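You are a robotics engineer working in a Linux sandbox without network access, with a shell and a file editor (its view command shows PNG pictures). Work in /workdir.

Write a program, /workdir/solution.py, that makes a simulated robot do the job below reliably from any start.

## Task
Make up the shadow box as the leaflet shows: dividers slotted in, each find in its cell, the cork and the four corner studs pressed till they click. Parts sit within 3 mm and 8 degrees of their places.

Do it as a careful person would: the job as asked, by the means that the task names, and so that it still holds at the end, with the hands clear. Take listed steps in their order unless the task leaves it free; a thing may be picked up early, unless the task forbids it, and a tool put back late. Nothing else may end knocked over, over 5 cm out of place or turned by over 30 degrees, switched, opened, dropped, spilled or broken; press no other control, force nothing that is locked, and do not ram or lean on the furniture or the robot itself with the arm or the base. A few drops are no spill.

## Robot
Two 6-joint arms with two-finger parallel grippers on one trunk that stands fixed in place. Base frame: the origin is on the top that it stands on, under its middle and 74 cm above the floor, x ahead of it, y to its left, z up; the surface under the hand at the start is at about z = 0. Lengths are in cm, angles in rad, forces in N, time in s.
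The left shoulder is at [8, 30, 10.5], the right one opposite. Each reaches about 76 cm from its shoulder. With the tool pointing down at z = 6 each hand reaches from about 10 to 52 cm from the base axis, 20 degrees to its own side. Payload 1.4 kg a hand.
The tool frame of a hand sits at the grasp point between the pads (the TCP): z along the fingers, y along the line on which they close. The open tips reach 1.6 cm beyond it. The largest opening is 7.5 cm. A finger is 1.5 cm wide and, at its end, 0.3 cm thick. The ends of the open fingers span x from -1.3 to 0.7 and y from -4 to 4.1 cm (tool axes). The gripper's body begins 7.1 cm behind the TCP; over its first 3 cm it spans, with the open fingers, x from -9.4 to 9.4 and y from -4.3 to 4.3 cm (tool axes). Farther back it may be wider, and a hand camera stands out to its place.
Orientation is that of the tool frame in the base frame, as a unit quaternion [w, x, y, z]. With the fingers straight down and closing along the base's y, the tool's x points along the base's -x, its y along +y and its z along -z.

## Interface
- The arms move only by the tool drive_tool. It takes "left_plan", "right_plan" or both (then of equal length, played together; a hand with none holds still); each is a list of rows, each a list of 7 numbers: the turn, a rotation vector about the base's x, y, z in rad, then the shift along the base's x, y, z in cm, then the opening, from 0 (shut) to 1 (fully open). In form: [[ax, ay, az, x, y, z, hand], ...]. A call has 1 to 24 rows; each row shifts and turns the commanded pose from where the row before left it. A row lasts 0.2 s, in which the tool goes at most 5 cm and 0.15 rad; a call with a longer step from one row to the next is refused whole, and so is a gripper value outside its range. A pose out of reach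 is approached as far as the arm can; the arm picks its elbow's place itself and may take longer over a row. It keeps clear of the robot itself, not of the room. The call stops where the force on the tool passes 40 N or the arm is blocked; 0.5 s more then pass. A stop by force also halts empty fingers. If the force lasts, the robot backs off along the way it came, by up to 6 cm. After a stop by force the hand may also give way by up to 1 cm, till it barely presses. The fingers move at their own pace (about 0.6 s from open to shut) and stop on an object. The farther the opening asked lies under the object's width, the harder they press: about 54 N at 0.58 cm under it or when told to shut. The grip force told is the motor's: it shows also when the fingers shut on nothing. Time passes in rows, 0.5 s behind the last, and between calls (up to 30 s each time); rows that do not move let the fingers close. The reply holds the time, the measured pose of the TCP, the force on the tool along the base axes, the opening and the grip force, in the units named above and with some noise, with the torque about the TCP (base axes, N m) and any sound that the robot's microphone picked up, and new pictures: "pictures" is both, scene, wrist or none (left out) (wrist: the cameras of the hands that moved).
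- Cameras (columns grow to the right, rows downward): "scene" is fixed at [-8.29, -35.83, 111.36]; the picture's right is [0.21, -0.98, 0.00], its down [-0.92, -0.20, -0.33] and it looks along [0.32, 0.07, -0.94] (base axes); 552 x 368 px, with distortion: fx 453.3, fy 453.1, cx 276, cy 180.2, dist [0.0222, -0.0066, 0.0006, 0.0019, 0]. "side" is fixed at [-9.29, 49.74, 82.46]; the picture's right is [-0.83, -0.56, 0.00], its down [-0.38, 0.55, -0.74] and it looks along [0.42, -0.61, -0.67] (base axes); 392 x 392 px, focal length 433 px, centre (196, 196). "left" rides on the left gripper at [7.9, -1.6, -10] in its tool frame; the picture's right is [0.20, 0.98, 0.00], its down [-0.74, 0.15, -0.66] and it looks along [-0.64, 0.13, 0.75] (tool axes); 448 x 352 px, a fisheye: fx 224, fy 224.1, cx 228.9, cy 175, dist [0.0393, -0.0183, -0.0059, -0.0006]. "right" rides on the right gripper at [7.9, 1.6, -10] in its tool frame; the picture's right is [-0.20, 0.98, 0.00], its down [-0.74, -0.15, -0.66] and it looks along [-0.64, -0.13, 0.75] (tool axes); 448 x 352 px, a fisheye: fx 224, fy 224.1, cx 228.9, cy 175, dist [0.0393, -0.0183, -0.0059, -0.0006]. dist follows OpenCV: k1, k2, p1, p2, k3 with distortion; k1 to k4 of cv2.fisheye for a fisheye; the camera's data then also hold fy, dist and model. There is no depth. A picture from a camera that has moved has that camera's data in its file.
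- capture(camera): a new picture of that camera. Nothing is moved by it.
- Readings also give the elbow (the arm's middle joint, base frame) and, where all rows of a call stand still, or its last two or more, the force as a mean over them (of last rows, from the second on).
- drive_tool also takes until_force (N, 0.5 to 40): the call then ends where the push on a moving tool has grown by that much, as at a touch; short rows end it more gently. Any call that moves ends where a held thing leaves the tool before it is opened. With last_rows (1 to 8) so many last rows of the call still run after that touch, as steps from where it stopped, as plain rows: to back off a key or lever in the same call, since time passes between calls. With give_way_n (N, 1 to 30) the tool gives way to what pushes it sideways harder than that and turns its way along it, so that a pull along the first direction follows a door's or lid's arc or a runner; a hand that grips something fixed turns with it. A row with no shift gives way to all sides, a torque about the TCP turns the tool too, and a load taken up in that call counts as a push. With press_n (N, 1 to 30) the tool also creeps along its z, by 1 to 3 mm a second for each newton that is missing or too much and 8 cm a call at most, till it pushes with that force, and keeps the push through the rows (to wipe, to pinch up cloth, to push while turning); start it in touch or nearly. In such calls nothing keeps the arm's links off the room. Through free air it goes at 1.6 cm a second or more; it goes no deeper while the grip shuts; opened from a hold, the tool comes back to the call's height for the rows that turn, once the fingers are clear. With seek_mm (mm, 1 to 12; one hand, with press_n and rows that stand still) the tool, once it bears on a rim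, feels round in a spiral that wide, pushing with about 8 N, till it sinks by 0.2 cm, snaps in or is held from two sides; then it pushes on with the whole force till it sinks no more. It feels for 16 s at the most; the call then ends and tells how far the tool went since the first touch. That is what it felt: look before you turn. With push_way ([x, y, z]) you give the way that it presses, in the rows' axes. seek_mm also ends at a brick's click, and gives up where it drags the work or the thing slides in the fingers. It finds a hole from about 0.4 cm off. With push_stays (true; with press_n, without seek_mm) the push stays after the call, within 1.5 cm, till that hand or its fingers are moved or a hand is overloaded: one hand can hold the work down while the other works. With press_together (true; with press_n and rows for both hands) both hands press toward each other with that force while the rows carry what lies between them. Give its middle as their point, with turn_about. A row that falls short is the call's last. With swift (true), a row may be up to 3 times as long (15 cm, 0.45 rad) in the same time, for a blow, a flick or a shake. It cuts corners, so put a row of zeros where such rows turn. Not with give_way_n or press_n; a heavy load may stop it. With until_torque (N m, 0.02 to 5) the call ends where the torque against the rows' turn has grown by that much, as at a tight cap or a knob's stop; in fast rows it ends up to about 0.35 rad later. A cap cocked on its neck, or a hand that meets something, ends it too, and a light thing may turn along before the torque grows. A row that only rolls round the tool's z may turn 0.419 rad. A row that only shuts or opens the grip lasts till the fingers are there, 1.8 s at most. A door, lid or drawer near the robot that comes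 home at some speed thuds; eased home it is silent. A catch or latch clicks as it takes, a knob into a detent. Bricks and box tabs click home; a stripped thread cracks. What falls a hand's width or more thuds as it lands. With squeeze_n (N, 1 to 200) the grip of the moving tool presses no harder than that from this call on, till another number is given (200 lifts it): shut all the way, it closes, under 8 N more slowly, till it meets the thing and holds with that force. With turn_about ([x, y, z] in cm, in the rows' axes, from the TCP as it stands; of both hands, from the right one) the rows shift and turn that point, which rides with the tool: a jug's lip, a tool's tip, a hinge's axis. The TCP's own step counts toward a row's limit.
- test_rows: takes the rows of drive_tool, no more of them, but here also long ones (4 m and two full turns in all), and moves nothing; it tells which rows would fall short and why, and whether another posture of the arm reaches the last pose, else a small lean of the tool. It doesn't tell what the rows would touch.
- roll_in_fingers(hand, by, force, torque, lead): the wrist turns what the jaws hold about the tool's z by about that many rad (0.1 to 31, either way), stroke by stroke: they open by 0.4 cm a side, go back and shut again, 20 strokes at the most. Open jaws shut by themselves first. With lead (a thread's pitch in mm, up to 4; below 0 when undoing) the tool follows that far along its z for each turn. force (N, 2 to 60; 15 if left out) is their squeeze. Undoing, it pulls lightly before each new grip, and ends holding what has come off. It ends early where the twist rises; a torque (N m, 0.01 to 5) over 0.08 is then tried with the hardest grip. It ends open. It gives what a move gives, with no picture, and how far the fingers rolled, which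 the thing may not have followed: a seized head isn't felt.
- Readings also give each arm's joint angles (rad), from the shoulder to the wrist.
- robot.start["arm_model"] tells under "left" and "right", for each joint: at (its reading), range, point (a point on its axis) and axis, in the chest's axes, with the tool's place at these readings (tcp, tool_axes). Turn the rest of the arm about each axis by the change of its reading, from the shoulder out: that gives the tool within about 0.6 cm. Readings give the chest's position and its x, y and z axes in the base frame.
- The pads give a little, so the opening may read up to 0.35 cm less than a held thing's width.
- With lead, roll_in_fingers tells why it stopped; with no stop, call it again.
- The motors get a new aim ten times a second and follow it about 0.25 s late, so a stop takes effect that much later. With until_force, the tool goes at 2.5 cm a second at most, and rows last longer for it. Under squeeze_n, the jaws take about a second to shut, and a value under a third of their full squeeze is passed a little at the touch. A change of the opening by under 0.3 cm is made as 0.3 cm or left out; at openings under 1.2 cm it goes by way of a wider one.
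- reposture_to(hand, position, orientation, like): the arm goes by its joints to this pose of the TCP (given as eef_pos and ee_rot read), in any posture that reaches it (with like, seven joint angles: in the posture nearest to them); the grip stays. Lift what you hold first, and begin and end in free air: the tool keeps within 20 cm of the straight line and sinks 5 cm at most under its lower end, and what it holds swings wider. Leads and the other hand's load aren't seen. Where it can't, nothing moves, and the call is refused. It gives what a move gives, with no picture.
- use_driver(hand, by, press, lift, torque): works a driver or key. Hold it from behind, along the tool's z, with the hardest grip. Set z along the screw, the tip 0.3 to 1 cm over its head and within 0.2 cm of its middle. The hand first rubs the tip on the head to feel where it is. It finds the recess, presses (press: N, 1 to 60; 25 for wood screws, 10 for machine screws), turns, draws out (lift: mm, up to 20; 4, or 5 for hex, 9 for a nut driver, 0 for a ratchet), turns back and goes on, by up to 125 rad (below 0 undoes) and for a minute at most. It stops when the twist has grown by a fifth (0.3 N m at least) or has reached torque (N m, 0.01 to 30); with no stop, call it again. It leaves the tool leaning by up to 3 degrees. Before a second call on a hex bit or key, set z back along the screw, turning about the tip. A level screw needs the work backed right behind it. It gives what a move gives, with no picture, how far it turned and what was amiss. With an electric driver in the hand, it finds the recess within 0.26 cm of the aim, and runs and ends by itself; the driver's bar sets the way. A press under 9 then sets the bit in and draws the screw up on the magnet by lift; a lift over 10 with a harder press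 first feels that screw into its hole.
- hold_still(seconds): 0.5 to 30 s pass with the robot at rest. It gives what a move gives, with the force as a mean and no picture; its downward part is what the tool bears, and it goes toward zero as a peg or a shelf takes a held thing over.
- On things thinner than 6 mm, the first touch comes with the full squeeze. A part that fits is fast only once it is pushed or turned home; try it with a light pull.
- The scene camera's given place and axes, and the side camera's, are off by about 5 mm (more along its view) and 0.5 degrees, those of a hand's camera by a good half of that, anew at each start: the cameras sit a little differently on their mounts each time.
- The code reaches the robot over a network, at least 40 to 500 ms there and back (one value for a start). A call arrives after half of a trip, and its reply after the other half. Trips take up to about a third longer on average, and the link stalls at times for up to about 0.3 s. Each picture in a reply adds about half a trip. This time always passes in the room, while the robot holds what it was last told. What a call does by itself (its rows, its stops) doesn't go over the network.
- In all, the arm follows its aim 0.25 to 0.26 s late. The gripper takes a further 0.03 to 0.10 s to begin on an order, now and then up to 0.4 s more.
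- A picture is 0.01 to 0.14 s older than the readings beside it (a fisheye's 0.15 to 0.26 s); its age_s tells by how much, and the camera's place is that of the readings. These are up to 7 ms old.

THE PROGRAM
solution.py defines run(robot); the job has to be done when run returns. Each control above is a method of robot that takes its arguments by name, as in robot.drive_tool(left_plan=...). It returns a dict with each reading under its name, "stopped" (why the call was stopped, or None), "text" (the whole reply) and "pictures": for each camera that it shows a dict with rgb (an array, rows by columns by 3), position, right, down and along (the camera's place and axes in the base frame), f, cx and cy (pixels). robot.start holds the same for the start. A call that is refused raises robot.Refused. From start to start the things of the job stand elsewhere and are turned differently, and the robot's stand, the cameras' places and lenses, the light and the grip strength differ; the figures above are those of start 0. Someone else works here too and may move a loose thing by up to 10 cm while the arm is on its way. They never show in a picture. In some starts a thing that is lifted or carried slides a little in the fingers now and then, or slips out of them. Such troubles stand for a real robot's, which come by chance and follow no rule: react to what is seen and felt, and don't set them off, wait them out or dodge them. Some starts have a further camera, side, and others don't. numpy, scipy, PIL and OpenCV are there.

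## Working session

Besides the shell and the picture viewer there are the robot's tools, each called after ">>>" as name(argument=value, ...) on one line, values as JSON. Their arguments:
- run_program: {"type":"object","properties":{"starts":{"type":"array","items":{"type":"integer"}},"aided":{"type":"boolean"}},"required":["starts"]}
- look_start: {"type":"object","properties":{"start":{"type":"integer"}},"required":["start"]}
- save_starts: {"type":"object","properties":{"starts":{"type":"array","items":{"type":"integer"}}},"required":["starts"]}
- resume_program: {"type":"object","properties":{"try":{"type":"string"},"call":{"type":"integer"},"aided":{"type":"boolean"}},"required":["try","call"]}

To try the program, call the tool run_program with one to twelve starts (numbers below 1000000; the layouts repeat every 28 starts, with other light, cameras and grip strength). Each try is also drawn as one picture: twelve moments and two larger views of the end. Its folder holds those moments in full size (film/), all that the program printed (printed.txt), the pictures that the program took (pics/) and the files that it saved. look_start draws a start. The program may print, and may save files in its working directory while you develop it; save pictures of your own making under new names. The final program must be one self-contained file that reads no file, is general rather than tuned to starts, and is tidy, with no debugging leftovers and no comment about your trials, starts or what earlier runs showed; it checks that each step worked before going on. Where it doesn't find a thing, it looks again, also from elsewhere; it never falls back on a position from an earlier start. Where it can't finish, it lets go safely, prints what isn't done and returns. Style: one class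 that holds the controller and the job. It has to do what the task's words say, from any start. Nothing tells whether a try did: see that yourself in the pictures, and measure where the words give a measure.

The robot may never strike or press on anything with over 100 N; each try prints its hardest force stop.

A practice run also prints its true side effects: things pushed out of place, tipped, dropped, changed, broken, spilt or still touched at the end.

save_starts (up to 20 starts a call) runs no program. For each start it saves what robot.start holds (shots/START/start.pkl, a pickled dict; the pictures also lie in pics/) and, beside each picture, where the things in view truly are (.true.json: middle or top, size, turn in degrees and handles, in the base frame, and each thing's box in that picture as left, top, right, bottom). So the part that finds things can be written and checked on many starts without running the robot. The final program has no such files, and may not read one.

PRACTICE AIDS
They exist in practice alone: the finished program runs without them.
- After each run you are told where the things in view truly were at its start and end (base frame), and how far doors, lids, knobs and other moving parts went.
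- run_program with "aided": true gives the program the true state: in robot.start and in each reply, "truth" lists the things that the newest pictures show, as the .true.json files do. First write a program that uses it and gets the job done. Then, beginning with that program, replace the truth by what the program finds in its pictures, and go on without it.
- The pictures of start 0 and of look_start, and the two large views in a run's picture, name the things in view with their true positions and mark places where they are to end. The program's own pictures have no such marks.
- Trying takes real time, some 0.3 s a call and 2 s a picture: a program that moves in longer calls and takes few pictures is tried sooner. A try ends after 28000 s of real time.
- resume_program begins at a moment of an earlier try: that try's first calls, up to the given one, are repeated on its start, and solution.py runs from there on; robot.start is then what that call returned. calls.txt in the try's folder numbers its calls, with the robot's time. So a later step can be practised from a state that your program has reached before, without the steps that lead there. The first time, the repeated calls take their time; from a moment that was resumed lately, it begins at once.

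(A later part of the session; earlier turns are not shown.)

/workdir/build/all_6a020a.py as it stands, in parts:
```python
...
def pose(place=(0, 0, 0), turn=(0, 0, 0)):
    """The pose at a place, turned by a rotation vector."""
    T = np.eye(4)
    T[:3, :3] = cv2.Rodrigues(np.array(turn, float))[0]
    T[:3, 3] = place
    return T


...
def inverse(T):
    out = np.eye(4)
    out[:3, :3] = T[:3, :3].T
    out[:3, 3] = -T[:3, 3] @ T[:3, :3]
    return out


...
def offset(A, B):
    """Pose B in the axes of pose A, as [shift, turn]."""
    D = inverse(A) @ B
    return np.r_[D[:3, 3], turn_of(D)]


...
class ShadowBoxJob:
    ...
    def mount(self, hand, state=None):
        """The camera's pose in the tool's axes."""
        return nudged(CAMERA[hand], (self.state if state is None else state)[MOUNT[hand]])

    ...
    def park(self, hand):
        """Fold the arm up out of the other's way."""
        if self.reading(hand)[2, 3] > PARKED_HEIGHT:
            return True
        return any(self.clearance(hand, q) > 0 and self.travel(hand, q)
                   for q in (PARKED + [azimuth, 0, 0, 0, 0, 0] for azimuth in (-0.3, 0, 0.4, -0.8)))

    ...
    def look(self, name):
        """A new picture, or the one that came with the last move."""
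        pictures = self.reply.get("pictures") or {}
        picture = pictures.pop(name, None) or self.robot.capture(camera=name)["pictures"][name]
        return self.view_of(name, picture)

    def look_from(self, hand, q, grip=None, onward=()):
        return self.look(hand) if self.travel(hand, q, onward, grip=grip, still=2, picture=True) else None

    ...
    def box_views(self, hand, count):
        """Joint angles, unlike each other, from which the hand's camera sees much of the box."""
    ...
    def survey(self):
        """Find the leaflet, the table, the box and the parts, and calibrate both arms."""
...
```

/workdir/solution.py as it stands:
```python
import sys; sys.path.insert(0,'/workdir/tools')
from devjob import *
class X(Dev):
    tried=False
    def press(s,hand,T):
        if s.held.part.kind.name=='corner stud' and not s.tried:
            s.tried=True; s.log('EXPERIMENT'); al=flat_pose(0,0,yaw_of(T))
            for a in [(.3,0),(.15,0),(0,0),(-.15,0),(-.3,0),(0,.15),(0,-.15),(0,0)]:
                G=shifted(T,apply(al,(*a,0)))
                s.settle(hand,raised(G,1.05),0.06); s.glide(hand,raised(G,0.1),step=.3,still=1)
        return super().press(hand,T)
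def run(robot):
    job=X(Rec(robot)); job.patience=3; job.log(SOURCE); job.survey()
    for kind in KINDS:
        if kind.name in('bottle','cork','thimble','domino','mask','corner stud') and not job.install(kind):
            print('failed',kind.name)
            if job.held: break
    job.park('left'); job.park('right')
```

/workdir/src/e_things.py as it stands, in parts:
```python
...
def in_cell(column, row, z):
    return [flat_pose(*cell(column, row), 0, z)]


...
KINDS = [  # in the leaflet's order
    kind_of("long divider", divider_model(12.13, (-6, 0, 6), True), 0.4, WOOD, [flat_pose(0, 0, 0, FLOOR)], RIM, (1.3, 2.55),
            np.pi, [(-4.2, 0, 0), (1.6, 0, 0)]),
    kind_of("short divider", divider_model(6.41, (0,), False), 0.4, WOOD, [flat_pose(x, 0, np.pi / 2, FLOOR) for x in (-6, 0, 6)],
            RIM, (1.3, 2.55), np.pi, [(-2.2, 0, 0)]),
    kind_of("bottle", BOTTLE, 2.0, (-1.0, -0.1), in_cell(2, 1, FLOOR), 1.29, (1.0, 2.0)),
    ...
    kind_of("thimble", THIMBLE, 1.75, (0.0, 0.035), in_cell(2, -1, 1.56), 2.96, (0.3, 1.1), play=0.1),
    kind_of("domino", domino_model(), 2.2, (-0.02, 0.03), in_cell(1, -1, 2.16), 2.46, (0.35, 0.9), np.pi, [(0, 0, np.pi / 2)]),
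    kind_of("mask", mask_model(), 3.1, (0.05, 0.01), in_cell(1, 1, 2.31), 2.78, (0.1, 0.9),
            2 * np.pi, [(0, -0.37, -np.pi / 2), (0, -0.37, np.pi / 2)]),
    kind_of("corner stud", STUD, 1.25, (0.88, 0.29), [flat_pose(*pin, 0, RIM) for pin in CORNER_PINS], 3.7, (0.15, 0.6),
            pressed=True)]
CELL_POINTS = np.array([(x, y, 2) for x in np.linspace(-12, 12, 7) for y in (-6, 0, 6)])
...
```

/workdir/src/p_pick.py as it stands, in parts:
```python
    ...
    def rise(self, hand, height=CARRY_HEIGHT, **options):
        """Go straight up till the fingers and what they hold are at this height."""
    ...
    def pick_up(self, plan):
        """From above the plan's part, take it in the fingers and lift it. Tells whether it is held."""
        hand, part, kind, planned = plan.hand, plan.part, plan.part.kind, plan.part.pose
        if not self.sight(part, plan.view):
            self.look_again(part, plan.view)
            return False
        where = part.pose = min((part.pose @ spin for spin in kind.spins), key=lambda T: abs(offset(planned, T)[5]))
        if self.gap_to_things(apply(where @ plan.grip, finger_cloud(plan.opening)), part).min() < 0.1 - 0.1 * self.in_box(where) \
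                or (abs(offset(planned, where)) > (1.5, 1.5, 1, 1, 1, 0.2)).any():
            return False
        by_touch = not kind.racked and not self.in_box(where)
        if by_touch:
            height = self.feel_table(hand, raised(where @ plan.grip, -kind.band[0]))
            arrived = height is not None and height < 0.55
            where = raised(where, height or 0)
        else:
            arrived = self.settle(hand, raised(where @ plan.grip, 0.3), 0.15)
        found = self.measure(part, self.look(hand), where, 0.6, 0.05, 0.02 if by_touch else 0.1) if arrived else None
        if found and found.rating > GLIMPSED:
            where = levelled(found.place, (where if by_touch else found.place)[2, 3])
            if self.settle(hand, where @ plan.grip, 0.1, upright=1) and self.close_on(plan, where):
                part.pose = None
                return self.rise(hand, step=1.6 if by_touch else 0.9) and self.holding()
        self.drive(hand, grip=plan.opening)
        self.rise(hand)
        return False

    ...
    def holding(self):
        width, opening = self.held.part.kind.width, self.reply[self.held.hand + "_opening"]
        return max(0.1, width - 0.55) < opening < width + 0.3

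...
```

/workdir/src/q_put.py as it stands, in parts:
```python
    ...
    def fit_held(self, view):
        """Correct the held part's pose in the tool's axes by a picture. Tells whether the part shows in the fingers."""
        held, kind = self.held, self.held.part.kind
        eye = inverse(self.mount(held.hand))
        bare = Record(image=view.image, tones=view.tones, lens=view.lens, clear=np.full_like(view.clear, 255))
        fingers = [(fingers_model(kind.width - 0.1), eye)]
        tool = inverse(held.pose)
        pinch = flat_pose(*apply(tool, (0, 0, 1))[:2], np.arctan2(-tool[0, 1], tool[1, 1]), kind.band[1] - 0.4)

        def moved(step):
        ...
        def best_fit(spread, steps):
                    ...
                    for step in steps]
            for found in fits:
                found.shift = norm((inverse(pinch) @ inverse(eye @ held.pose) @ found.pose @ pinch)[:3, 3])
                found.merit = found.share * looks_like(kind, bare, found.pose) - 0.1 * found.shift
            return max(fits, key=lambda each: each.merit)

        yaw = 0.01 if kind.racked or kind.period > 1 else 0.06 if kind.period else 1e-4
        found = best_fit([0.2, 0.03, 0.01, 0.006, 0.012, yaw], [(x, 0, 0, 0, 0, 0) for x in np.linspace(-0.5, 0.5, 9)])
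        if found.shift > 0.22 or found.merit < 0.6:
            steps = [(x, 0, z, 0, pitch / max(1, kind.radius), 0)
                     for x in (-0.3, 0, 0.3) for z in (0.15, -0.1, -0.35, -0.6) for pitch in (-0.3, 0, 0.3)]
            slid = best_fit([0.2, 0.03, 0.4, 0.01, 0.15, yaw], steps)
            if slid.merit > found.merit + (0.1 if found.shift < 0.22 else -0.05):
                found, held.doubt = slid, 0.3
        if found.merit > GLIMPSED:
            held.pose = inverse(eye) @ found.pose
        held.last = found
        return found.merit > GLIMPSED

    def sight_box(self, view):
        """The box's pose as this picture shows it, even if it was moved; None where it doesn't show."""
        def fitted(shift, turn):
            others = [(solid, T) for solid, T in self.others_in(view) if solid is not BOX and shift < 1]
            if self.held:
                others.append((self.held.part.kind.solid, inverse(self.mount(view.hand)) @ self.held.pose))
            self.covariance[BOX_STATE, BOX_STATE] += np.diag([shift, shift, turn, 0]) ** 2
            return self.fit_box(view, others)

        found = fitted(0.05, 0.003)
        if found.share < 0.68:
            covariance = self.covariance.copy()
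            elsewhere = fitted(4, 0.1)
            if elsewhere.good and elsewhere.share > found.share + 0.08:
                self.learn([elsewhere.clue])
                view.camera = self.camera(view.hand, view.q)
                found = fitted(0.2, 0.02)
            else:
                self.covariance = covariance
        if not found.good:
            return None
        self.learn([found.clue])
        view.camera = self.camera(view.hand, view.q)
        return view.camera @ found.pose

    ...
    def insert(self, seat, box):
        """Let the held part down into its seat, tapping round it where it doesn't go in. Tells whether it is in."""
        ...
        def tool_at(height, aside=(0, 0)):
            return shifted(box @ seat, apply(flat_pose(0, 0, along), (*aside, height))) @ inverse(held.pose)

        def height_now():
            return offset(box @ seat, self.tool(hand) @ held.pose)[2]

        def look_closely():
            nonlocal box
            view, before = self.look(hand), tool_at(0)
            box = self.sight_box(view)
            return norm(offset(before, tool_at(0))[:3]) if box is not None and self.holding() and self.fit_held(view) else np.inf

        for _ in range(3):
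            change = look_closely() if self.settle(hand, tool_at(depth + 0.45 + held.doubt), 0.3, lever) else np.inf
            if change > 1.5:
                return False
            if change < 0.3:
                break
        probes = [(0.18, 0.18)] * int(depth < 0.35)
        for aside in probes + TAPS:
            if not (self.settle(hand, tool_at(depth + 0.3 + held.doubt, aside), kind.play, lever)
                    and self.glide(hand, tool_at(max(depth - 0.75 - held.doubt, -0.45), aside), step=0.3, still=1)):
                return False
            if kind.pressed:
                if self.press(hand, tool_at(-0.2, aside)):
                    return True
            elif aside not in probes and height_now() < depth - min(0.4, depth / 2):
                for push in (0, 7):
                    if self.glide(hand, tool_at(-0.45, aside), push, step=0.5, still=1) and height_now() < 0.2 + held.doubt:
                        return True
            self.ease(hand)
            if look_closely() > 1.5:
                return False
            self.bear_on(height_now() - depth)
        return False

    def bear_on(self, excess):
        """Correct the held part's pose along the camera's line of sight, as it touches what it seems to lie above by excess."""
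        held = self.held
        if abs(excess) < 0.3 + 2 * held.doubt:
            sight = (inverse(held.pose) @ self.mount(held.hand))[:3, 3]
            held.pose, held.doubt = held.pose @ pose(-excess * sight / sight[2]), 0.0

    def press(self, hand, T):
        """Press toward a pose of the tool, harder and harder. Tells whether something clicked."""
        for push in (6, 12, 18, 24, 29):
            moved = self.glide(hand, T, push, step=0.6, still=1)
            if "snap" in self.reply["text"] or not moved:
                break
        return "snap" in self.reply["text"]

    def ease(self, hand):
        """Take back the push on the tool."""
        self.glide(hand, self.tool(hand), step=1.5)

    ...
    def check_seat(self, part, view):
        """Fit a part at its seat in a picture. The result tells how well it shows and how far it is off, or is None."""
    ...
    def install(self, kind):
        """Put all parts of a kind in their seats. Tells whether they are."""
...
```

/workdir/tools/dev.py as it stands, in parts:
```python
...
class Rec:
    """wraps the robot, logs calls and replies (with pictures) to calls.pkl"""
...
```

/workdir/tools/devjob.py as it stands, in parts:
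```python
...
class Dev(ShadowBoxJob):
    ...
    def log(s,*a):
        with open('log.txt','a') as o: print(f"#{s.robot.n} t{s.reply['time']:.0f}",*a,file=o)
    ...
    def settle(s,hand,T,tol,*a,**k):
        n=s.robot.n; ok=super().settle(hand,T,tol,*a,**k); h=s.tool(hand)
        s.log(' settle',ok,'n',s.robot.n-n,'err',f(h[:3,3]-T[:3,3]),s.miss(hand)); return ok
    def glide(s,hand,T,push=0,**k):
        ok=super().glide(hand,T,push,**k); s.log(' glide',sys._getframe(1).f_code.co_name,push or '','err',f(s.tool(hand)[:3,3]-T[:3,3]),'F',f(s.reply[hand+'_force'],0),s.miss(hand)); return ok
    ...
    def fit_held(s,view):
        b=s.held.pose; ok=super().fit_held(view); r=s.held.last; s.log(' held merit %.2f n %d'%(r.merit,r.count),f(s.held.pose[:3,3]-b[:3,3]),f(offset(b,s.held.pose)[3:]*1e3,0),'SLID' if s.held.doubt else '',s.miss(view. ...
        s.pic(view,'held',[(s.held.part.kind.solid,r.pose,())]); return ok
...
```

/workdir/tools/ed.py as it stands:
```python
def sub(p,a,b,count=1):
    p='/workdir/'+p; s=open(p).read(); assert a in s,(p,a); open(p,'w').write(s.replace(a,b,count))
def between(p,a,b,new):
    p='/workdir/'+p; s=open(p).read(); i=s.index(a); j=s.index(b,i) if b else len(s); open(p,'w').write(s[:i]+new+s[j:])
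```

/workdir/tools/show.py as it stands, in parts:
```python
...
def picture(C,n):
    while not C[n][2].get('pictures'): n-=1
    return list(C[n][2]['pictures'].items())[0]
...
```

View /workdir/v/a.png

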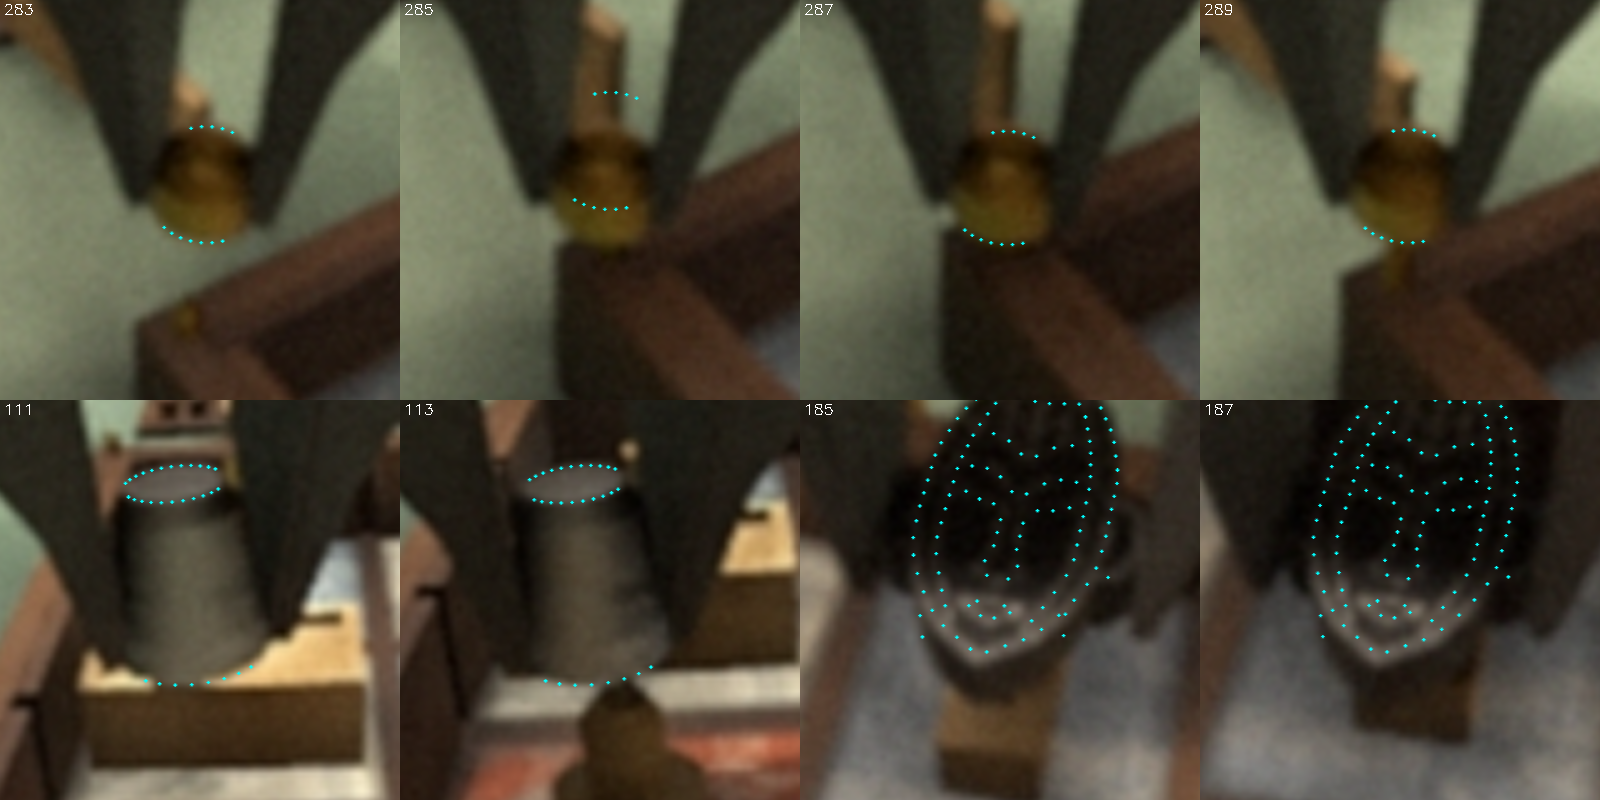

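```bash
cd /workdir; cat > /tmp/e2.py <<'EOF'
import sys; sys.path.insert(0,'/workdir/tools')
from ed import *
p='src/q_put.py'
between(p,'''        if found.shift > 0.22 or found.merit < 0.6:''','''    def sight_box''','''        if found.shift > 0.22 or found.merit < 0.6:
            steps = [(x, 0, z, 0, pitch / max(1, kind.radius), 0)
                     for x in (-0.3, 0, 0.3) for z in (0.15, -0.1, -0.35, -0.6) for pitch in (-0.3, 0, 0.3)]
            slid = best_fit([0.2, 0.03, 0.4, 0.01, 0.15, yaw], steps)
            if slid.merit > max(0.6, found.merit + (0.15 if found.shift < 0.22 else -0.05)) and slid.shift > 0.22:
                found, held.doubt = slid, 0.3
        if found.merit > 0.35 + found.shift / 3:
            held.pose = inverse(eye) @ found.pose
        held.last = found

''')
sub(p,'''"""Correct the held part's pose in the tool's axes by a picture. Tells whether the part shows in the fingers."""''','''"""Correct the held part's pose in the tool's axes by a picture, also where it has slid in the fingers."""''')
between(p,'''        def look_closely():''','''    def bear_on''','''        def look_closely():
            """Measure the box and the part anew. Returns how much that changes the tool's goal."""
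            nonlocal box
            view, before = self.look(hand), tool_at(0)
            box = self.sight_box(view)
            if box is None or not self.holding():
                return np.inf
            self.fit_held(view)
            return norm(offset(before, tool_at(0))[:3])

        for _ in range(3):
            change = look_closely() if self.settle(hand, tool_at(depth + 0.45 + held.doubt), 0.3, lever) else np.inf
            if change > 1.5:
                return False
            if change < 0.3:
                break
        for tap, aside in enumerate(TAPS):
            if not (self.settle(hand, tool_at(depth + 0.3 + held.doubt, aside), kind.play, lever)
                    and self.glide(hand, tool_at(max(depth - 0.75 - held.doubt, -0.45), aside), step=0.3, still=1)):
                return False
            if height_now() > depth - min(0.4, depth / 2) + 0.02 * tap:
                self.bear_on(height_now() - depth)
            elif kind.pressed:
                if self.press(hand, tool_at(-0.2, aside)):
                    return True
                self.ease(hand)
            elif any(self.glide(hand, tool_at(-0.45, aside), push, step=0.5, still=1) and height_now() < 0.2 + held.doubt
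                     for push in (0, 7)):
                return True
            if look_closely() > 1.5:
                return False
        return False

''')
between(p,'''    def bear_on''','''    def press''','''    def bear_on(self, excess):
        """Correct a slid part's pose along the camera's line of sight, as it touches what it seems to lie above by excess."""
        held = self.held
        if abs(excess) < 3 * held.doubt:
            sight = (inverse(held.pose) @ self.mount(held.hand))[:3, 3]
            held.pose, held.doubt = held.pose @ pose(-excess * sight / sight[2]), 0.0

''')
sub('src/p_pick.py','''                return self.rise(hand, step=1.6 if by_touch else 0.9) and self.holding()
''','''                if self.rise(hand, step=1.6 if by_touch else 0.9, still=1, picture=True) and self.holding():
                    self.fit_held(self.look(hand))
                return self.holding()
''')
e='src/e_things.py'
sub(e,'in_cell(1, -1, 2.16), 2.46,','in_cell(1, -1, 2.2), 2.42,')
sub(e,'''(0.15, 0.6),
            pressed=True)]''','''(0.15, 0.6),
            pressed=True, play=0.1)]''')
sub('tools/devjob.py',"b=s.held.pose; ok=super().fit_held(view); r=s.held.last;","b=s.held.pose; ok=super().fit_held(view); r=s.held.last;")
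EOF
python /tmp/e2.py
cat > tools/sol_full.py <<'EOF'
import sys; sys.path.insert(0,'/workdir/tools')
from devjob import *
import resource
def run(robot):
    job=Dev(Rec(robot)); job.patience=14; job.log(SOURCE); job.survey()
    for kind in KINDS:
        if not job.install(kind):
            print('failed',kind.name)
            if job.held: break
    hand=min(HANDS,key=lambda h:norm(SHOULDER[h][:2]-job.box()[:2,3]))
    job.park(OTHER[hand]); job.log('FINAL')
    for q in job.box_views(hand,3):
        view=job.look_from(hand,q,FULL_OPENING)
        for part in job.parts:
            if view and part.seat is not None: job.check_seat(part,view)
    job.park('left'); job.park('right')
    u=resource.getrusage(resource.RUSAGE_SELF); job.log('cpu',u.ru_utime,'mem',u.ru_maxrss)
EOF
cp tools/sol_full.py solution.py; python -c "
import sys; sys.path.insert(0,'tools')
import devjob; print('ok')"; df -h /workdir | tail -1; du -sh runs; free -m
```

```text
ok
/dev/vda        252G  3.7G   78G   5% /
2.1G	runs
               total        used        free      shared  buff/cache   available
Mem:            3984         383        3440          13         393        3601
Swap:              0           0           0
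```

>>> run_program(starts=[12,13,14,15,16,18,19,20,21,22])

```text
start 12: the program ran to its end; ended at 1012 s after 585 calls; force stops 0; side effects: none; picture: runs/019_start12/film.png
truly, at the start (base frame, cm): shadow box middle [26.5, -14.8, 2.1], turned -2.0 degrees; red spool middle [20.5, -37.6, 1.4], turned 53.0 degrees; teal spool middle [35.3, -29.4, 1.4], turned -77.0 degrees; tiny bottle middle [32.1, -42.4, 1.6], turned -88.0 degrees; large cog middle [20.4, -48.8, 0.4], turned -17.0 degrees; small cog middle [30.1, -28.2, 0.4], turned -63.0 degrees; large disc bead middle [10.1, -48.0, 0.4], turned 93.0 degrees; small disc bead middle [45.0, -59.0, 0.4], turned 35.0 degrees; domino middle [27.3, -35.3, 0.5], turned -112.0 degrees; resin mask middle [46.7, -45.8, 0.5], turned 132.0 degrees; thimble middle [14.2, -39.8, 1.1], turned -107.0 degrees; long divider middle [21.5, 8.3, 1.8], turned -90.0 degrees; short divider middle [26.0, 8.3, 1.8], turned -90.0 degrees; short divider middle [30.5, 8.3, 1.8], turned -90.0 degrees; short divider middle [35.0, 8.3, 1.8], turned -90.0 degrees; cork middle [39.4, -43.7, 0.7], turned 118.0 degrees
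truly, at the end (base frame, cm): shadow box middle [26.5, -14.8, 2.1], turned -2.0 degrees; red spool middle [17.7, -11.3, 2.0], turned -148.0 degrees; teal spool middle [35.3, -18.4, 2.0], turned -82.0 degrees; tiny bottle middle [29.6, -11.8, 2.2], turned -64.0 degrees; large cog middle [35.6, -12.1, 2.6], turned 73.0 degrees; small cog middle [35.6, -12.1, 3.4], turned -77.0 degrees; large disc bead middle [17.4, -17.6, 2.6], turned -93.0 degrees; small disc bead middle [17.4, -17.5, 3.4], turned 163.0 degrees; domino middle [23.4, -17.9, 2.7], turned -3.0 degrees; resin mask middle [23.6, -11.6, 2.9], turned -2.0 degrees; thimble middle [29.3, -18.2, 2.7], turned -111.0 degrees; long divider middle [26.5, -14.8, 1.9], turned 178.0 degrees; short divider middle [32.5, -15.1, 1.9], turned -92.0 degrees; short divider middle [20.5, -14.5, 1.9], turned -93.0 degrees; short divider middle [26.5, -14.9, 1.9], turned -93.0 degrees; cork middle [29.6, -11.8, 3.9], turned -127.0 degrees

start 13: the program ran to its end; ended at 1105 s after 503 calls; force stops 0; side effects: none; picture: runs/019_start13/film.png
truly, at the start (base frame, cm): shadow box middle [26.8, -8.5, 2.1], turned -90.0 degrees; red spool middle [15.1, -24.3, 1.4], turned -34.0 degrees; teal spool middle [35.8, -50.3, 1.4], turned 167.0 degrees; tiny bottle middle [36.7, -33.7, 1.6], turned 13.0 degrees; large cog middle [41.2, -27.2, 0.4], turned 75.0 degrees; small cog middle [42.4, -51.2, 0.4], turned 133.0 degrees; large disc bead middle [14.2, -16.1, 0.4], turned -49.0 degrees; small disc bead middle [31.5, -26.2, 0.4], turned 64.0 degrees; domino middle [38.9, -0.4, 0.5], turned 132.0 degrees; resin mask middle [31.7, -40.5, 0.5], turned 27.0 degrees; thimble middle [42.4, -33.4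, 1.1], turned -137.0 degrees; long divider middle [21.5, 18.3, 1.8], turned -90.0 degrees; short divider middle [26.0, 18.3, 1.8], turned -90.0 degrees; short divider middle [30.5, 18.3, 1.8], turned -90.0 degrees; short divider middle [35.0, 18.3, 1.8], turned -90.0 degrees; cork middle [23.9, -45.7, 0.7], turned 130.0 degrees
truly, at the end (base frame, cm): shadow box middle [26.8, -8.5, 2.1], turned -90.0 degrees; red spool middle [30.0, 0.6, 2.0], turned 147.0 degrees; teal spool middle [23.6, -17.5, 2.0], turned 172.0 degrees; tiny bottle middle [29.9, -11.5, 2.2], turned 102.0 degrees; large cog middle [29.9, -17.5, 2.6], turned 114.0 degrees; small cog middle [29.9, -17.5, 3.4], turned 123.0 degrees; large disc bead middle [14.2, -16.1, 0.4], turned -49.0 degrees; small disc bead middle [23.6, 0.5, 2.6], turned 92.0 degrees; domino middle [23.7, -5.4, 2.7], turned 90.0 degrees; resin mask middle [30.0, -5.5, 2.9], turned -90.0 degrees; thimble middle [23.6, -11.5, 2.7], turned -147.0 degrees; long divider middle [26.8, -8.4, 1.9], turned -90.0 degrees; short divider middle [26.8, -2.4, 1.9], turned 0.0 degrees; short divider middle [26.7, -8.4, 1.9], turned 0.0 degrees; short divider middle [26.8, -14.4, 1.9], turned 180.0 degrees; cork middle [29.9, -11.5, 3.9], turned -156.0 degrees
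failed large bead

start 14: the program ran to its end; ended at 1957 s after 1406 calls; force stops 0; side effects: none; picture: runs/019_start14/film.png
truly, at the start (base frame, cm): shadow box middle [29.6, -9.7, 2.1], turned -95.0 degrees; red spool middle [40.3, -47.5, 1.4], turned -173.0 degrees; teal spool middle [11.0, -41.1, 1.4], turned -116.0 degrees; tiny bottle middle [35.6, -42.0, 1.6], turned -34.0 degrees; large cog middle [29.1, -44.1, 0.4], turned -140.0 degrees; small cog middle [16.9, -19.8, 0.4], turned -88.0 degrees; large disc bead middle [40.9, -41.2, 0.4], turned -88.0 degrees; small disc bead middle [40.1, -28.2, 0.4], turned 114.0 degrees; domino middle [9.1, -5.2, 0.5], turned -49.0 degrees; resin mask middle [7.8, -16.3, 0.5], turned 67.0 degrees; thimble middle [29.9, -50.3, 1.1], turned -51.0 degrees; long divider middle [23.3, 18.3, 1.8], turned -88.0 degrees; short divider middle [26.0, 18.3, 1.8], turned -90.0 degrees; short divider middle [30.5, 18.3, 1.8], turned -90.0 degrees; short divider middle [35.0, 18.3, 1.8], turned -90.0 degrees; cork middle [15.4, -41.2, 0.7], turned -152.0 degrees
truly, at the end (base frame, cm): shadow box middle [30.1, -7.7, 2.1], turned -98.0 degrees; red spool middle [34.5, 0.8, 2.0], turned -152.0 degrees; teal spool middle [25.7, -16.2, 2.0], turned -119.0 degrees; tiny bottle middle [32.8, -11.1, 2.2], turned 74.0 degrees; large cog middle [31.9, -17.0, 2.6], turned -48.0 degrees; small cog middle [31.9, -17.1, 3.4], turned -172.0 degrees; large disc bead middle [28.2, 1.7, 2.6], turned 7.0 degrees; small disc bead middle [28.2, 1.6, 3.4], turned 164.0 degrees; domino middle [27.4, -4.2, 2.7], turned 82.0 degrees; resin mask middle [7.8, -16.3, 0.5], turned 67.0 degrees; thimble middle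 [26.5, -10.2, 2.7], turned -12.0 degrees; long divider middle [30.1, -7.7, 1.9], turned -98.0 degrees; short divider middle [30.9, -1.8, 1.9], turned -8.0 degrees; short divider middle [30.1, -7.7, 1.9], turned -8.0 degrees; short divider middle [29.2, -13.6, 1.9], turned -8.0 degrees; cork middle [32.8, -11.1, 3.9], turned -11.0 degrees
failed mask
failed corner stud

start 15: the program ran to its end; ended at 1100 s after 673 calls; force stops 0; side effects: none; picture: runs/019_start15/film.png
truly, at the start (base frame, cm): shadow box middle [30.5, 20.6, 2.1], turned -81.0 degrees; red spool middle [14.7, 3.6, 1.4], turned -27.0 degrees; teal spool middle [8.2, 4.2, 1.4], turned 140.0 degrees; tiny bottle middle [43.6, 14.5, 1.6], turned -103.0 degrees; large cog middle [22.1, -12.7, 0.4], turned 149.0 degrees; small cog middle [42.3, 1.2, 0.4], turned -119.0 degrees; large disc bead middle [12.9, -7.5, 0.4], turned -167.0 degrees; small disc bead middle [34.8, -19.3, 0.4], turned -15.0 degrees; domino middle [19.9, -20.4, 0.5], turned 19.0 degrees; resin mask middle [34.2, -3.0, 0.5], turned 138.0 degrees; thimble middle [17.4, 12.5, 1.1], turned -62.0 degrees; long divider middle [21.5, 48.3, 1.8], turned -90.0 degrees; short divider middle [26.0, 48.3, 1.8], turned -90.0 degrees; short divider middle [30.5, 48.3, 1.8], turned -90.0 degrees; short divider middle [35.0, 48.3, 1.8], turned -90.0 degrees; cork middle [3.8, -14.5, 0.7], turned 96.0 degrees
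truly, at the end (base frame, cm): shadow box middle [30.5, 20.6, 2.1], turned -81.0 degrees; red spool middle [32.3, 30.0, 2.0], turned 59.0 degrees; teal spool middle [8.2, 4.2, 1.4], turned 140.0 degrees; tiny bottle middle [43.6, 14.5, 1.6], turned -103.0 degrees; large cog middle [22.1, -12.7, 0.4], turned 149.0 degrees; small cog middle [35.0, 12.2, 2.6], turned -119.0 degrees; large disc bead middle [12.9, -7.5, 0.4], turned -167.0 degrees; small disc bead middle [26.0, 29.0, 2.6], turned 18.0 degrees; domino middle [27.0, 22.9, 2.8], turned 99.0 degrees; resin mask middle [33.1, 24.0, 2.9], turned -81.0 degrees; thimble middle [27.8, 17.1, 2.7], turned 9.0 degrees; long divider middle [30.5, 20.6, 1.9], turned 99.0 degrees; short divider middle [31.4, 14.7, 1.9], turned -171.0 degrees; short divider middle [30.5, 20.6, 1.9], turned -171.0 degrees; short divider middle [29.6, 26.5, 1.9], turned -171.0 degrees; cork middle [3.8, -14.5, 0.7], turned 96.0 degrees
failed bottle
failed teal spool
failed cork
failed large bead
failed large cog
failed corner stud

start 16: the program ran to its end; ended at 1076 s after 560 calls; force stops 0; side effects: none; picture: runs/019_start16/film.png
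truly, at the start (base frame, cm): shadow box middle [27.4, -3.5, 2.1], turned -86.0 degrees; red spool middle [20.1, -35.6, 1.4], turned 170.0 degrees; teal spool middle [33.1, -50.1, 1.4], turned -118.0 degrees; tiny bottle middle [41.1, -39.9, 1.6], turned 134.0 degrees; large cog middle [30.1, -36.0, 0.4], turned -31.0 degrees; small cog middle [36.2, -27.9, 0.4], turned -10.0 degrees; large disc bead middle [31.2, -29.3, 0.4], turned 50.0 degrees; small disc bead middle [33.2, -42.6, 0.4], turned -150.0 degrees; domino middle [10.3, -2.1, 0.5], turned 43.0 degrees; resin mask middle [40.0, -19.6, 0.5], turned -35.0 degrees; thimble middle [43.5, -6.6, 1.1], turned -117.0 degrees; long divider middle [21.5, 28.3, 1.8], turned -90.0 degrees; short divider middle [26.0, 28.3, 1.8], turned -90.0 degrees; short divider middle [30.5, 28.3, 1.8], turned -90.0 degrees; short divider middle [35.0, 28.3, 1.8], turned -90.0 degrees; cork middle [40.2, -12.0, 0.7], turned -134.0 degrees
truly, at the end (base frame, cm): shadow box middle [27.4, -3.5, 2.1], turned -86.0 degrees; red spool middle [29.9, 5.7, 2.0], turned -154.0 degrees; teal spool middle [24.9, -12.7, 2.0], turned -65.0 degrees; tiny bottle middle [30.8, -6.3, 2.2], turned -116.0 degrees; large cog middle [31.2, -12.2, 2.6], turned 40.0 degrees; small cog middle [31.2, -12.3, 3.4], turned 20.0 degrees; small disc bead middle [23.6, 5.2, 3.4], turned -85.0 degrees; domino middle [23.9, -0.8, 2.8], turned 96.0 degrees; resin mask middle [30.3, -0.2, 2.9], turned -85.0 degrees; thimble middle [24.5, -6.8, 2.7], turned -173.0 degrees; long divider middle [27.4, -3.5, 1.9], turned -86.0 degrees; short divider middle [27.4, -3.5, 1.9], turned 4.0 degrees; short divider middle [26.9, 2.5, 1.9], turned 4.0 degrees;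 short divider middle [27.8, -9.5, 1.9], turned 4.0 degrees; cork middle [30.8, -6.3, 3.9], turned -159.0 degrees; corner stud middle [34.9, -15.3, 3.7], turned -117.0 degrees

start 18: the program ran to its end; ended at 1269 s after 969 calls; force stops 0; side effects: none; picture: runs/019_start18/film.png
truly, at the start (base frame, cm): shadow box middle [28.0, -10.0, 2.1], turned -90.0 degrees; red spool middle [48.0, -43.5, 1.4], turned 32.0 degrees; teal spool middle [39.1, -50.4, 1.4], turned 72.0 degrees; tiny bottle middle [34.6, -46.2, 1.6], turned 77.0 degrees; large cog middle [12.7, -21.4, 0.4], turned -113.0 degrees; small cog middle [39.7, -0.9, 0.4], turned 127.0 degrees; large disc bead middle [24.3, -36.8, 0.4], turned -141.0 degrees; small disc bead middle [38.8, -23.3, 0.4], turned 105.0 degrees; domino middle [4.4, -44.1, 0.5], turned 82.0 degrees; resin mask middle [18.2, -51.4, 0.5], turned 51.0 degrees; thimble middle [24.9, -27.0, 1.1], turned 83.0 degrees; long divider middle [21.5, 18.3, 1.8], turned -90.0 degrees; short divider middle [26.0, 18.3, 1.8], turned -90.0 degrees; short divider middle [30.5, 18.3, 1.8], turned -90.0 degrees; short divider middle [35.0, 18.3, 1.8], turned -90.0 degrees; cork middle [42.4, -5.2, 0.7], turned 153.0 degrees
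truly, at the end (base frame, cm): shadow box middle [28.0, -10.0, 2.1], turned -90.0 degrees; red spool middle [31.2, -1.0, 2.0], turned 104.0 degrees; teal spool middle [24.8, -19.0, 2.0], turned 71.0 degrees; tiny bottle middle [31.2, -13.0, 2.2], turned -164.0 degrees; large cog middle [31.2, -19.0, 2.6], turned -41.0 degrees; small cog middle [31.2, -19.0, 3.4], turned -131.0 degrees; large disc bead middle [24.9, -0.9, 2.6], turned 173.0 degrees; small disc bead middle [24.9, -1.0, 3.4], turned 133.0 degrees; domino middle [4.4, -44.1, 0.5], turned 82.0 degrees; resin mask middle [31.1, -7.0, 2.9], turned -90.0 degrees; thimble middle [24.8, -13.0, 2.7], turned 81.0 degrees; long divider middle [28.0, -10.0, 1.9], turned -90.0 degrees; short divider middle [28.1, -4.0, 1.9], turned 0.0 degrees; short divider middle [28.0, -9.9, 1.9], turned 0.0 degrees; short divider middle [28.0, -16.0, 1.9], turned 180.0 degrees; cork middle [31.2, -13.0, 3.9], turned -135.0 degrees
failed domino

start 19: the program ran to its end; ended at 1151 s after 626 calls; force stops 0; side effects: none; picture: runs/019_start19/film.png
truly, at the start (base frame, cm): shadow box middle [28.0, 10.0, 2.1], turned -90.0 degrees; red spool middle [3.0, -17.3, 1.4], turned -137.0 degrees; teal spool middle [11.5, -1.8, 1.4], turned -105.0 degrees; tiny bottle middle [19.9, -7.6, 1.6], turned -174.0 degrees; large cog middle [34.2, -10.0, 0.4], turned -65.0 degrees; small cog middle [8.1, 13.0, 0.4], turned -171.0 degrees; large disc bead middle [42.2, -1.3, 0.4], turned -83.0 degrees; small disc bead middle [49.8, -18.1, 0.4], turned -139.0 degrees; domino middle [47.3, -23.9, 0.5], turned 74.0 degrees; resin mask middle [31.5, -18.2, 0.5], turned 106.0 degrees; thimble middle [14.0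, 15.0, 1.1], turned -10.0 degrees; long divider middle [21.5, 38.3, 1.8], turned -90.0 degrees; short divider middle [26.0, 38.3, 1.8], turned -90.0 degrees; short divider middle [30.5, 38.3, 1.8], turned -90.0 degrees; short divider middle [35.0, 38.3, 1.8], turned -90.0 degrees; cork middle [23.8, -9.9, 0.7], turned -90.0 degrees
truly, at the end (base frame, cm): shadow box middle [28.0, 10.0, 2.1], turned -90.0 degrees; red spool middle [31.1, 19.0, 2.0], turned 134.0 degrees; teal spool middle [24.9, 1.0, 2.0], turned -133.0 degrees; tiny bottle middle [31.2, 7.1, 2.2], turned 140.0 degrees; large cog middle [31.1, 1.0, 2.6], turned -39.0 degrees; small cog middle [31.1, 1.0, 3.4], turned 161.0 degrees; large disc bead middle [42.2, -1.3, 0.4], turned -83.0 degrees; small disc bead middle [24.9, 19.0, 2.6], turned -80.0 degrees; domino middle [24.8, 13.0, 2.7], turned 90.0 degrees; resin mask middle [31.2, 13.0, 2.9], turned -90.0 degrees; thimble middle [24.8, 7.1, 2.7], turned -69.0 degrees; long divider middle [28.0, 10.0, 1.9], turned 90.0 degrees; short divider middle [28.0, 4.0, 1.9], turned -180.0 degrees; short divider middle [28.0, 10.0, 1.9], turned -180.0 degrees; short divider middle [28.0, 16.0, 1.9], turned -180.0 degrees; cork middle [31.2, 7.1, 3.9], turned -118.0 degrees
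failed large bead

start 20: the program ran to its end; ended at 2399 s after 1544 calls; force stops 0; side effects: none; picture: runs/019_start20/film.png
truly, at the start (base frame, cm): shadow box middle [22.7, -13.4, 2.1], turned -90.0 degrees; teal spool middle [41.2, -52.2, 1.4], turned 143.0 degrees; tiny bottle middle [37.2, -7.4, 1.6], turned -112.0 degrees; large cog middle [4.6, -17.1, 0.4], turned -90.0 degrees; small cog middle [34.5, -28.3, 0.4], turned 12.0 degrees; large disc bead middle [33.1, -39.1, 0.4], turned -67.0 degrees; small disc bead middle [40.6, -32.3, 0.4], turned -123.0 degrees; domino middle [0.7, -46.7, 0.5], turned 76.0 degrees; resin mask middle [21.1, -33.0, 0.5], turned -41.0 degrees; thimble middle [44.7, -46.5, 1.1], turned -39.0 degrees; long divider middle [16.5, 13.3, 1.8], turned -90.0 degrees; short divider middle [21.0, 13.3, 1.8], turned -90.0 degrees; short divider middle [25.5, 13.3, 1.8], turned -90.0 degrees; short divider middle [30.0, 13.3, 1.8], turned -90.0 degrees; cork middle [36.4, -32.6, 0.7], turned -121.0 degrees; corner stud middle [30.3, 2.4, 0.5], turned -65.0 degrees
truly, at the end (base frame, cm): shadow box middle [22.7, -13.4, 2.1], turned -90.0 degrees; red spool middle [12.9, -36.4, 1.4], turned 11.0 degrees; teal spool middle [19.5, -22.4, 2.0], turned 128.0 degrees; tiny bottle middle [25.8, -16.5, 2.2], turned -68.0 degrees; large cog middle [4.6, -17.1, 0.4], turned -90.0 degrees; small cog middle [25.8, -22.5, 2.6], turned 52.0 degrees; large disc bead middle [19.6, -4.4, 2.6], turned 42.0 degrees; small disc bead middle [19.6, -4.5, 3.4], turned 1.0 degrees; domino middle [19.6, -10.4, 2.7], turned -90.0 degrees; resin mask middle [25.8, -10.4, 2.9], turned -91.0 degrees; thimble middle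 [19.6, -16.4, 2.7], turned -71.0 degrees; long divider middle [22.7, -13.4, 1.9], turned -90.0 degrees; short divider middle [22.7, -19.4, 1.9], turned 179.0 degrees; short divider middle [22.7, -13.4, 1.9], turned 180.0 degrees; short divider middle [22.7, -7.4, 1.9], turned 180.0 degrees; cork middle [25.8, -16.5, 3.9], turned -77.0 degrees
failed red spool
failed large cog

start 21: the program crashed; ended at 870 s after 404 calls; force stops 0; side effects: none; picture: runs/019_start21/film.png
truly, at the start (base frame, cm): shadow box middle [27.8, 20.3, 2.1], turned -88.0 degrees; red spool middle [16.3, 24.7, 1.4], turned -31.0 degrees; teal spool middle [14.6, -12.8, 1.4], turned 109.0 degrees; tiny bottle middle [16.4, 0.5, 1.6], turned -56.0 degrees; large cog middle [53.3, -10.6, 0.4], turned -89.0 degrees; small cog middle [29.4, -11.6, 0.4], turned -156.0 degrees; large disc bead middle [8.0, -14.6, 0.4], turned -109.0 degrees; small disc bead middle [30.2, -5.8, 0.4], turned -107.0 degrees; domino middle [24.1, 2.4, 0.5], turned 133.0 degrees; resin mask middle [42.2, -10.3, 0.5], turned -90.0 degrees; thimble middle [38.9, 20.4, 1.1], turned 144.0 degrees; long divider middle [21.5, 48.3, 1.8], turned -90.0 degrees; short divider middle [26.0, 48.3, 1.8], turned -90.0 degrees; short divider middle [30.5, 48.3, 1.8], turned -90.0 degrees; short divider middle [35.0, 48.3, 1.8], turned -90.0 degrees; cork middle [40.2, 14.7, 0.7], turned 22.0 degrees
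truly, at the end (base frame, cm): shadow box middle [27.8, 20.3, 2.1], turned -88.0 degrees; red spool middle [30.6, 29.5, 2.0], turned 153.0 degrees; teal spool middle [14.6, -12.8, 1.4], turned 109.0 degrees; tiny bottle middle [31.1, 17.5, 2.2], turned -68.0 degrees; large cog middle [53.3, -10.6, 0.4], turned -89.0 degrees; small cog middle [29.4, -11.6, 0.4], turned -156.0 degrees; large disc bead middle [8.0, -14.6, 0.4], turned -109.0 degrees; small disc bead middle [30.2, -5.8, 0.4], turned -107.0 degrees; domino middle [24.1, 2.4, 0.5], turned 133.0 degrees; resin mask middle [42.2, -10.3, 0.5], turned -90.0 degrees; thimble middle [38.9, 20.4, 1.1], turned 144.0 degrees; long divider middle [27.8, 20.4, 1.9], turned 92.0 degrees; short divider middle [28.1, 14.3, 1.9], turned -178.0 degrees; short divider middle [27.8, 20.3, 1.9], turned -178.0 degrees; short divider middle [27.5, 26.4, 1.9], turned -178.0 degrees; cork middle [31.1, 17.5, 3.9], turned 25.0 degrees
failed teal spool
failed large bead
Traceback (most recent call last):
  File "solution.py", line 7, in run
    if not job.install(kind):
           ~~~~~~~~~~~^^^^^^
  File "/workdir/build/all_9724d8.py", line 1800, in install
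    elif self.pick_up(plan):
         ~~~~~~~~~~~~^^^^^^
  File "/workdir/tools/devjob.py", line 64, in pick_up
    ok=super().pick_up(plan); s.log('pick',ok); return ok
  File "/workdir/build/all_9724d8.py", line 1527, in pick_up
    self.look_again(part, plan.view)
    ~~~~~~~~~~~~~~~^^^^^^^^^^^^^^^^^
  File "/workdir/tools/devjob.py", line 67, in _w
    if _n!='deliver': s.log(_n.upper())
                      ~~~~~^^^^^^^^^^^^
  File "/workdir/tools/devjob.py", line 78, in _log
    if s.troubles>getattr(s,'patience',99): raise Abort()
                                            ^^^^^^^^^^^^^
devjob.Abort

start 22: the program ran to its end; ended at 2249 s after 1296 calls; force stops 0; side effects: none; picture: runs/019_start22/film.png
truly, at the start (base frame, cm): shadow box middle [26.8, 10.6, 2.1], turned -83.0 degrees; red spool middle [11.4, 7.0, 1.4], turned -118.0 degrees; teal spool middle [32.9, -36.4, 1.4], turned 57.0 degrees; tiny bottle middle [14.0, -11.3, 1.6], turned 66.0 degrees; large cog middle [6.1, -16.3, 0.4], turned 26.0 degrees; small cog middle [8.6, -2.3, 0.4], turned -68.0 degrees; large disc bead middle [39.5, -12.3, 0.4], turned -75.0 degrees; small disc bead middle [38.9, -5.5, 0.4], turned -48.0 degrees; domino middle [28.5, -17.7, 0.5], turned -109.0 degrees; resin mask middle [51.1, -17.7, 0.5], turned -22.0 degrees; thimble middle [39.7, 28.3, 1.1], turned -112.0 degrees; long divider middle [22.7, 38.3, 1.8], turned -92.0 degrees; short divider middle [26.0, 38.3, 1.8], turned -90.0 degrees; short divider middle [30.5, 38.3, 1.8], turned -90.0 degrees; short divider middle [35.0, 38.3, 1.8], turned -90.0 degrees; cork middle [19.0, -28.6, 0.7], turned 74.0 degrees
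truly, at the end (base frame, cm): shadow box middle [26.8, 10.8, 2.1], turned -84.0 degrees; red spool middle [28.9, 20.1, 2.0], turned -35.0 degrees; teal spool middle [24.6, 1.4, 2.0], turned 78.0 degrees; tiny bottle middle [30.3, 8.1, 2.2], turned -34.0 degrees; large cog middle [14.6, -5.9, 0.4], turned -80.0 degrees; small cog middle [30.9, 2.2, 2.6], turned -14.0 degrees; large disc bead middle [22.8, 19.4, 2.6], turned -39.0 degrees; small disc bead middle [22.7, 19.3, 3.4], turned 34.0 degrees; domino middle [23.4, 13.4, 2.7], turned -84.0 degrees; resin mask middle [29.7, 14.0, 2.9], turned -84.0 degrees; thimble middle [24.0, 7.5, 2.7], turned 167.0 degrees; long divider middle [26.8, 10.7, 1.9], turned 96.0 degrees; short divider middle [27.5, 4.8, 1.9], turned -174.0 degrees; short divider middle [26.8, 10.8, 1.9], turned -174.0 degrees; short divider middle [26.2, 16.7, 1.9], turned -174.0 degrees; cork middle [30.3, 8.1, 3.9], turned 65.0 degrees
failed large cog
failed corner stud
```

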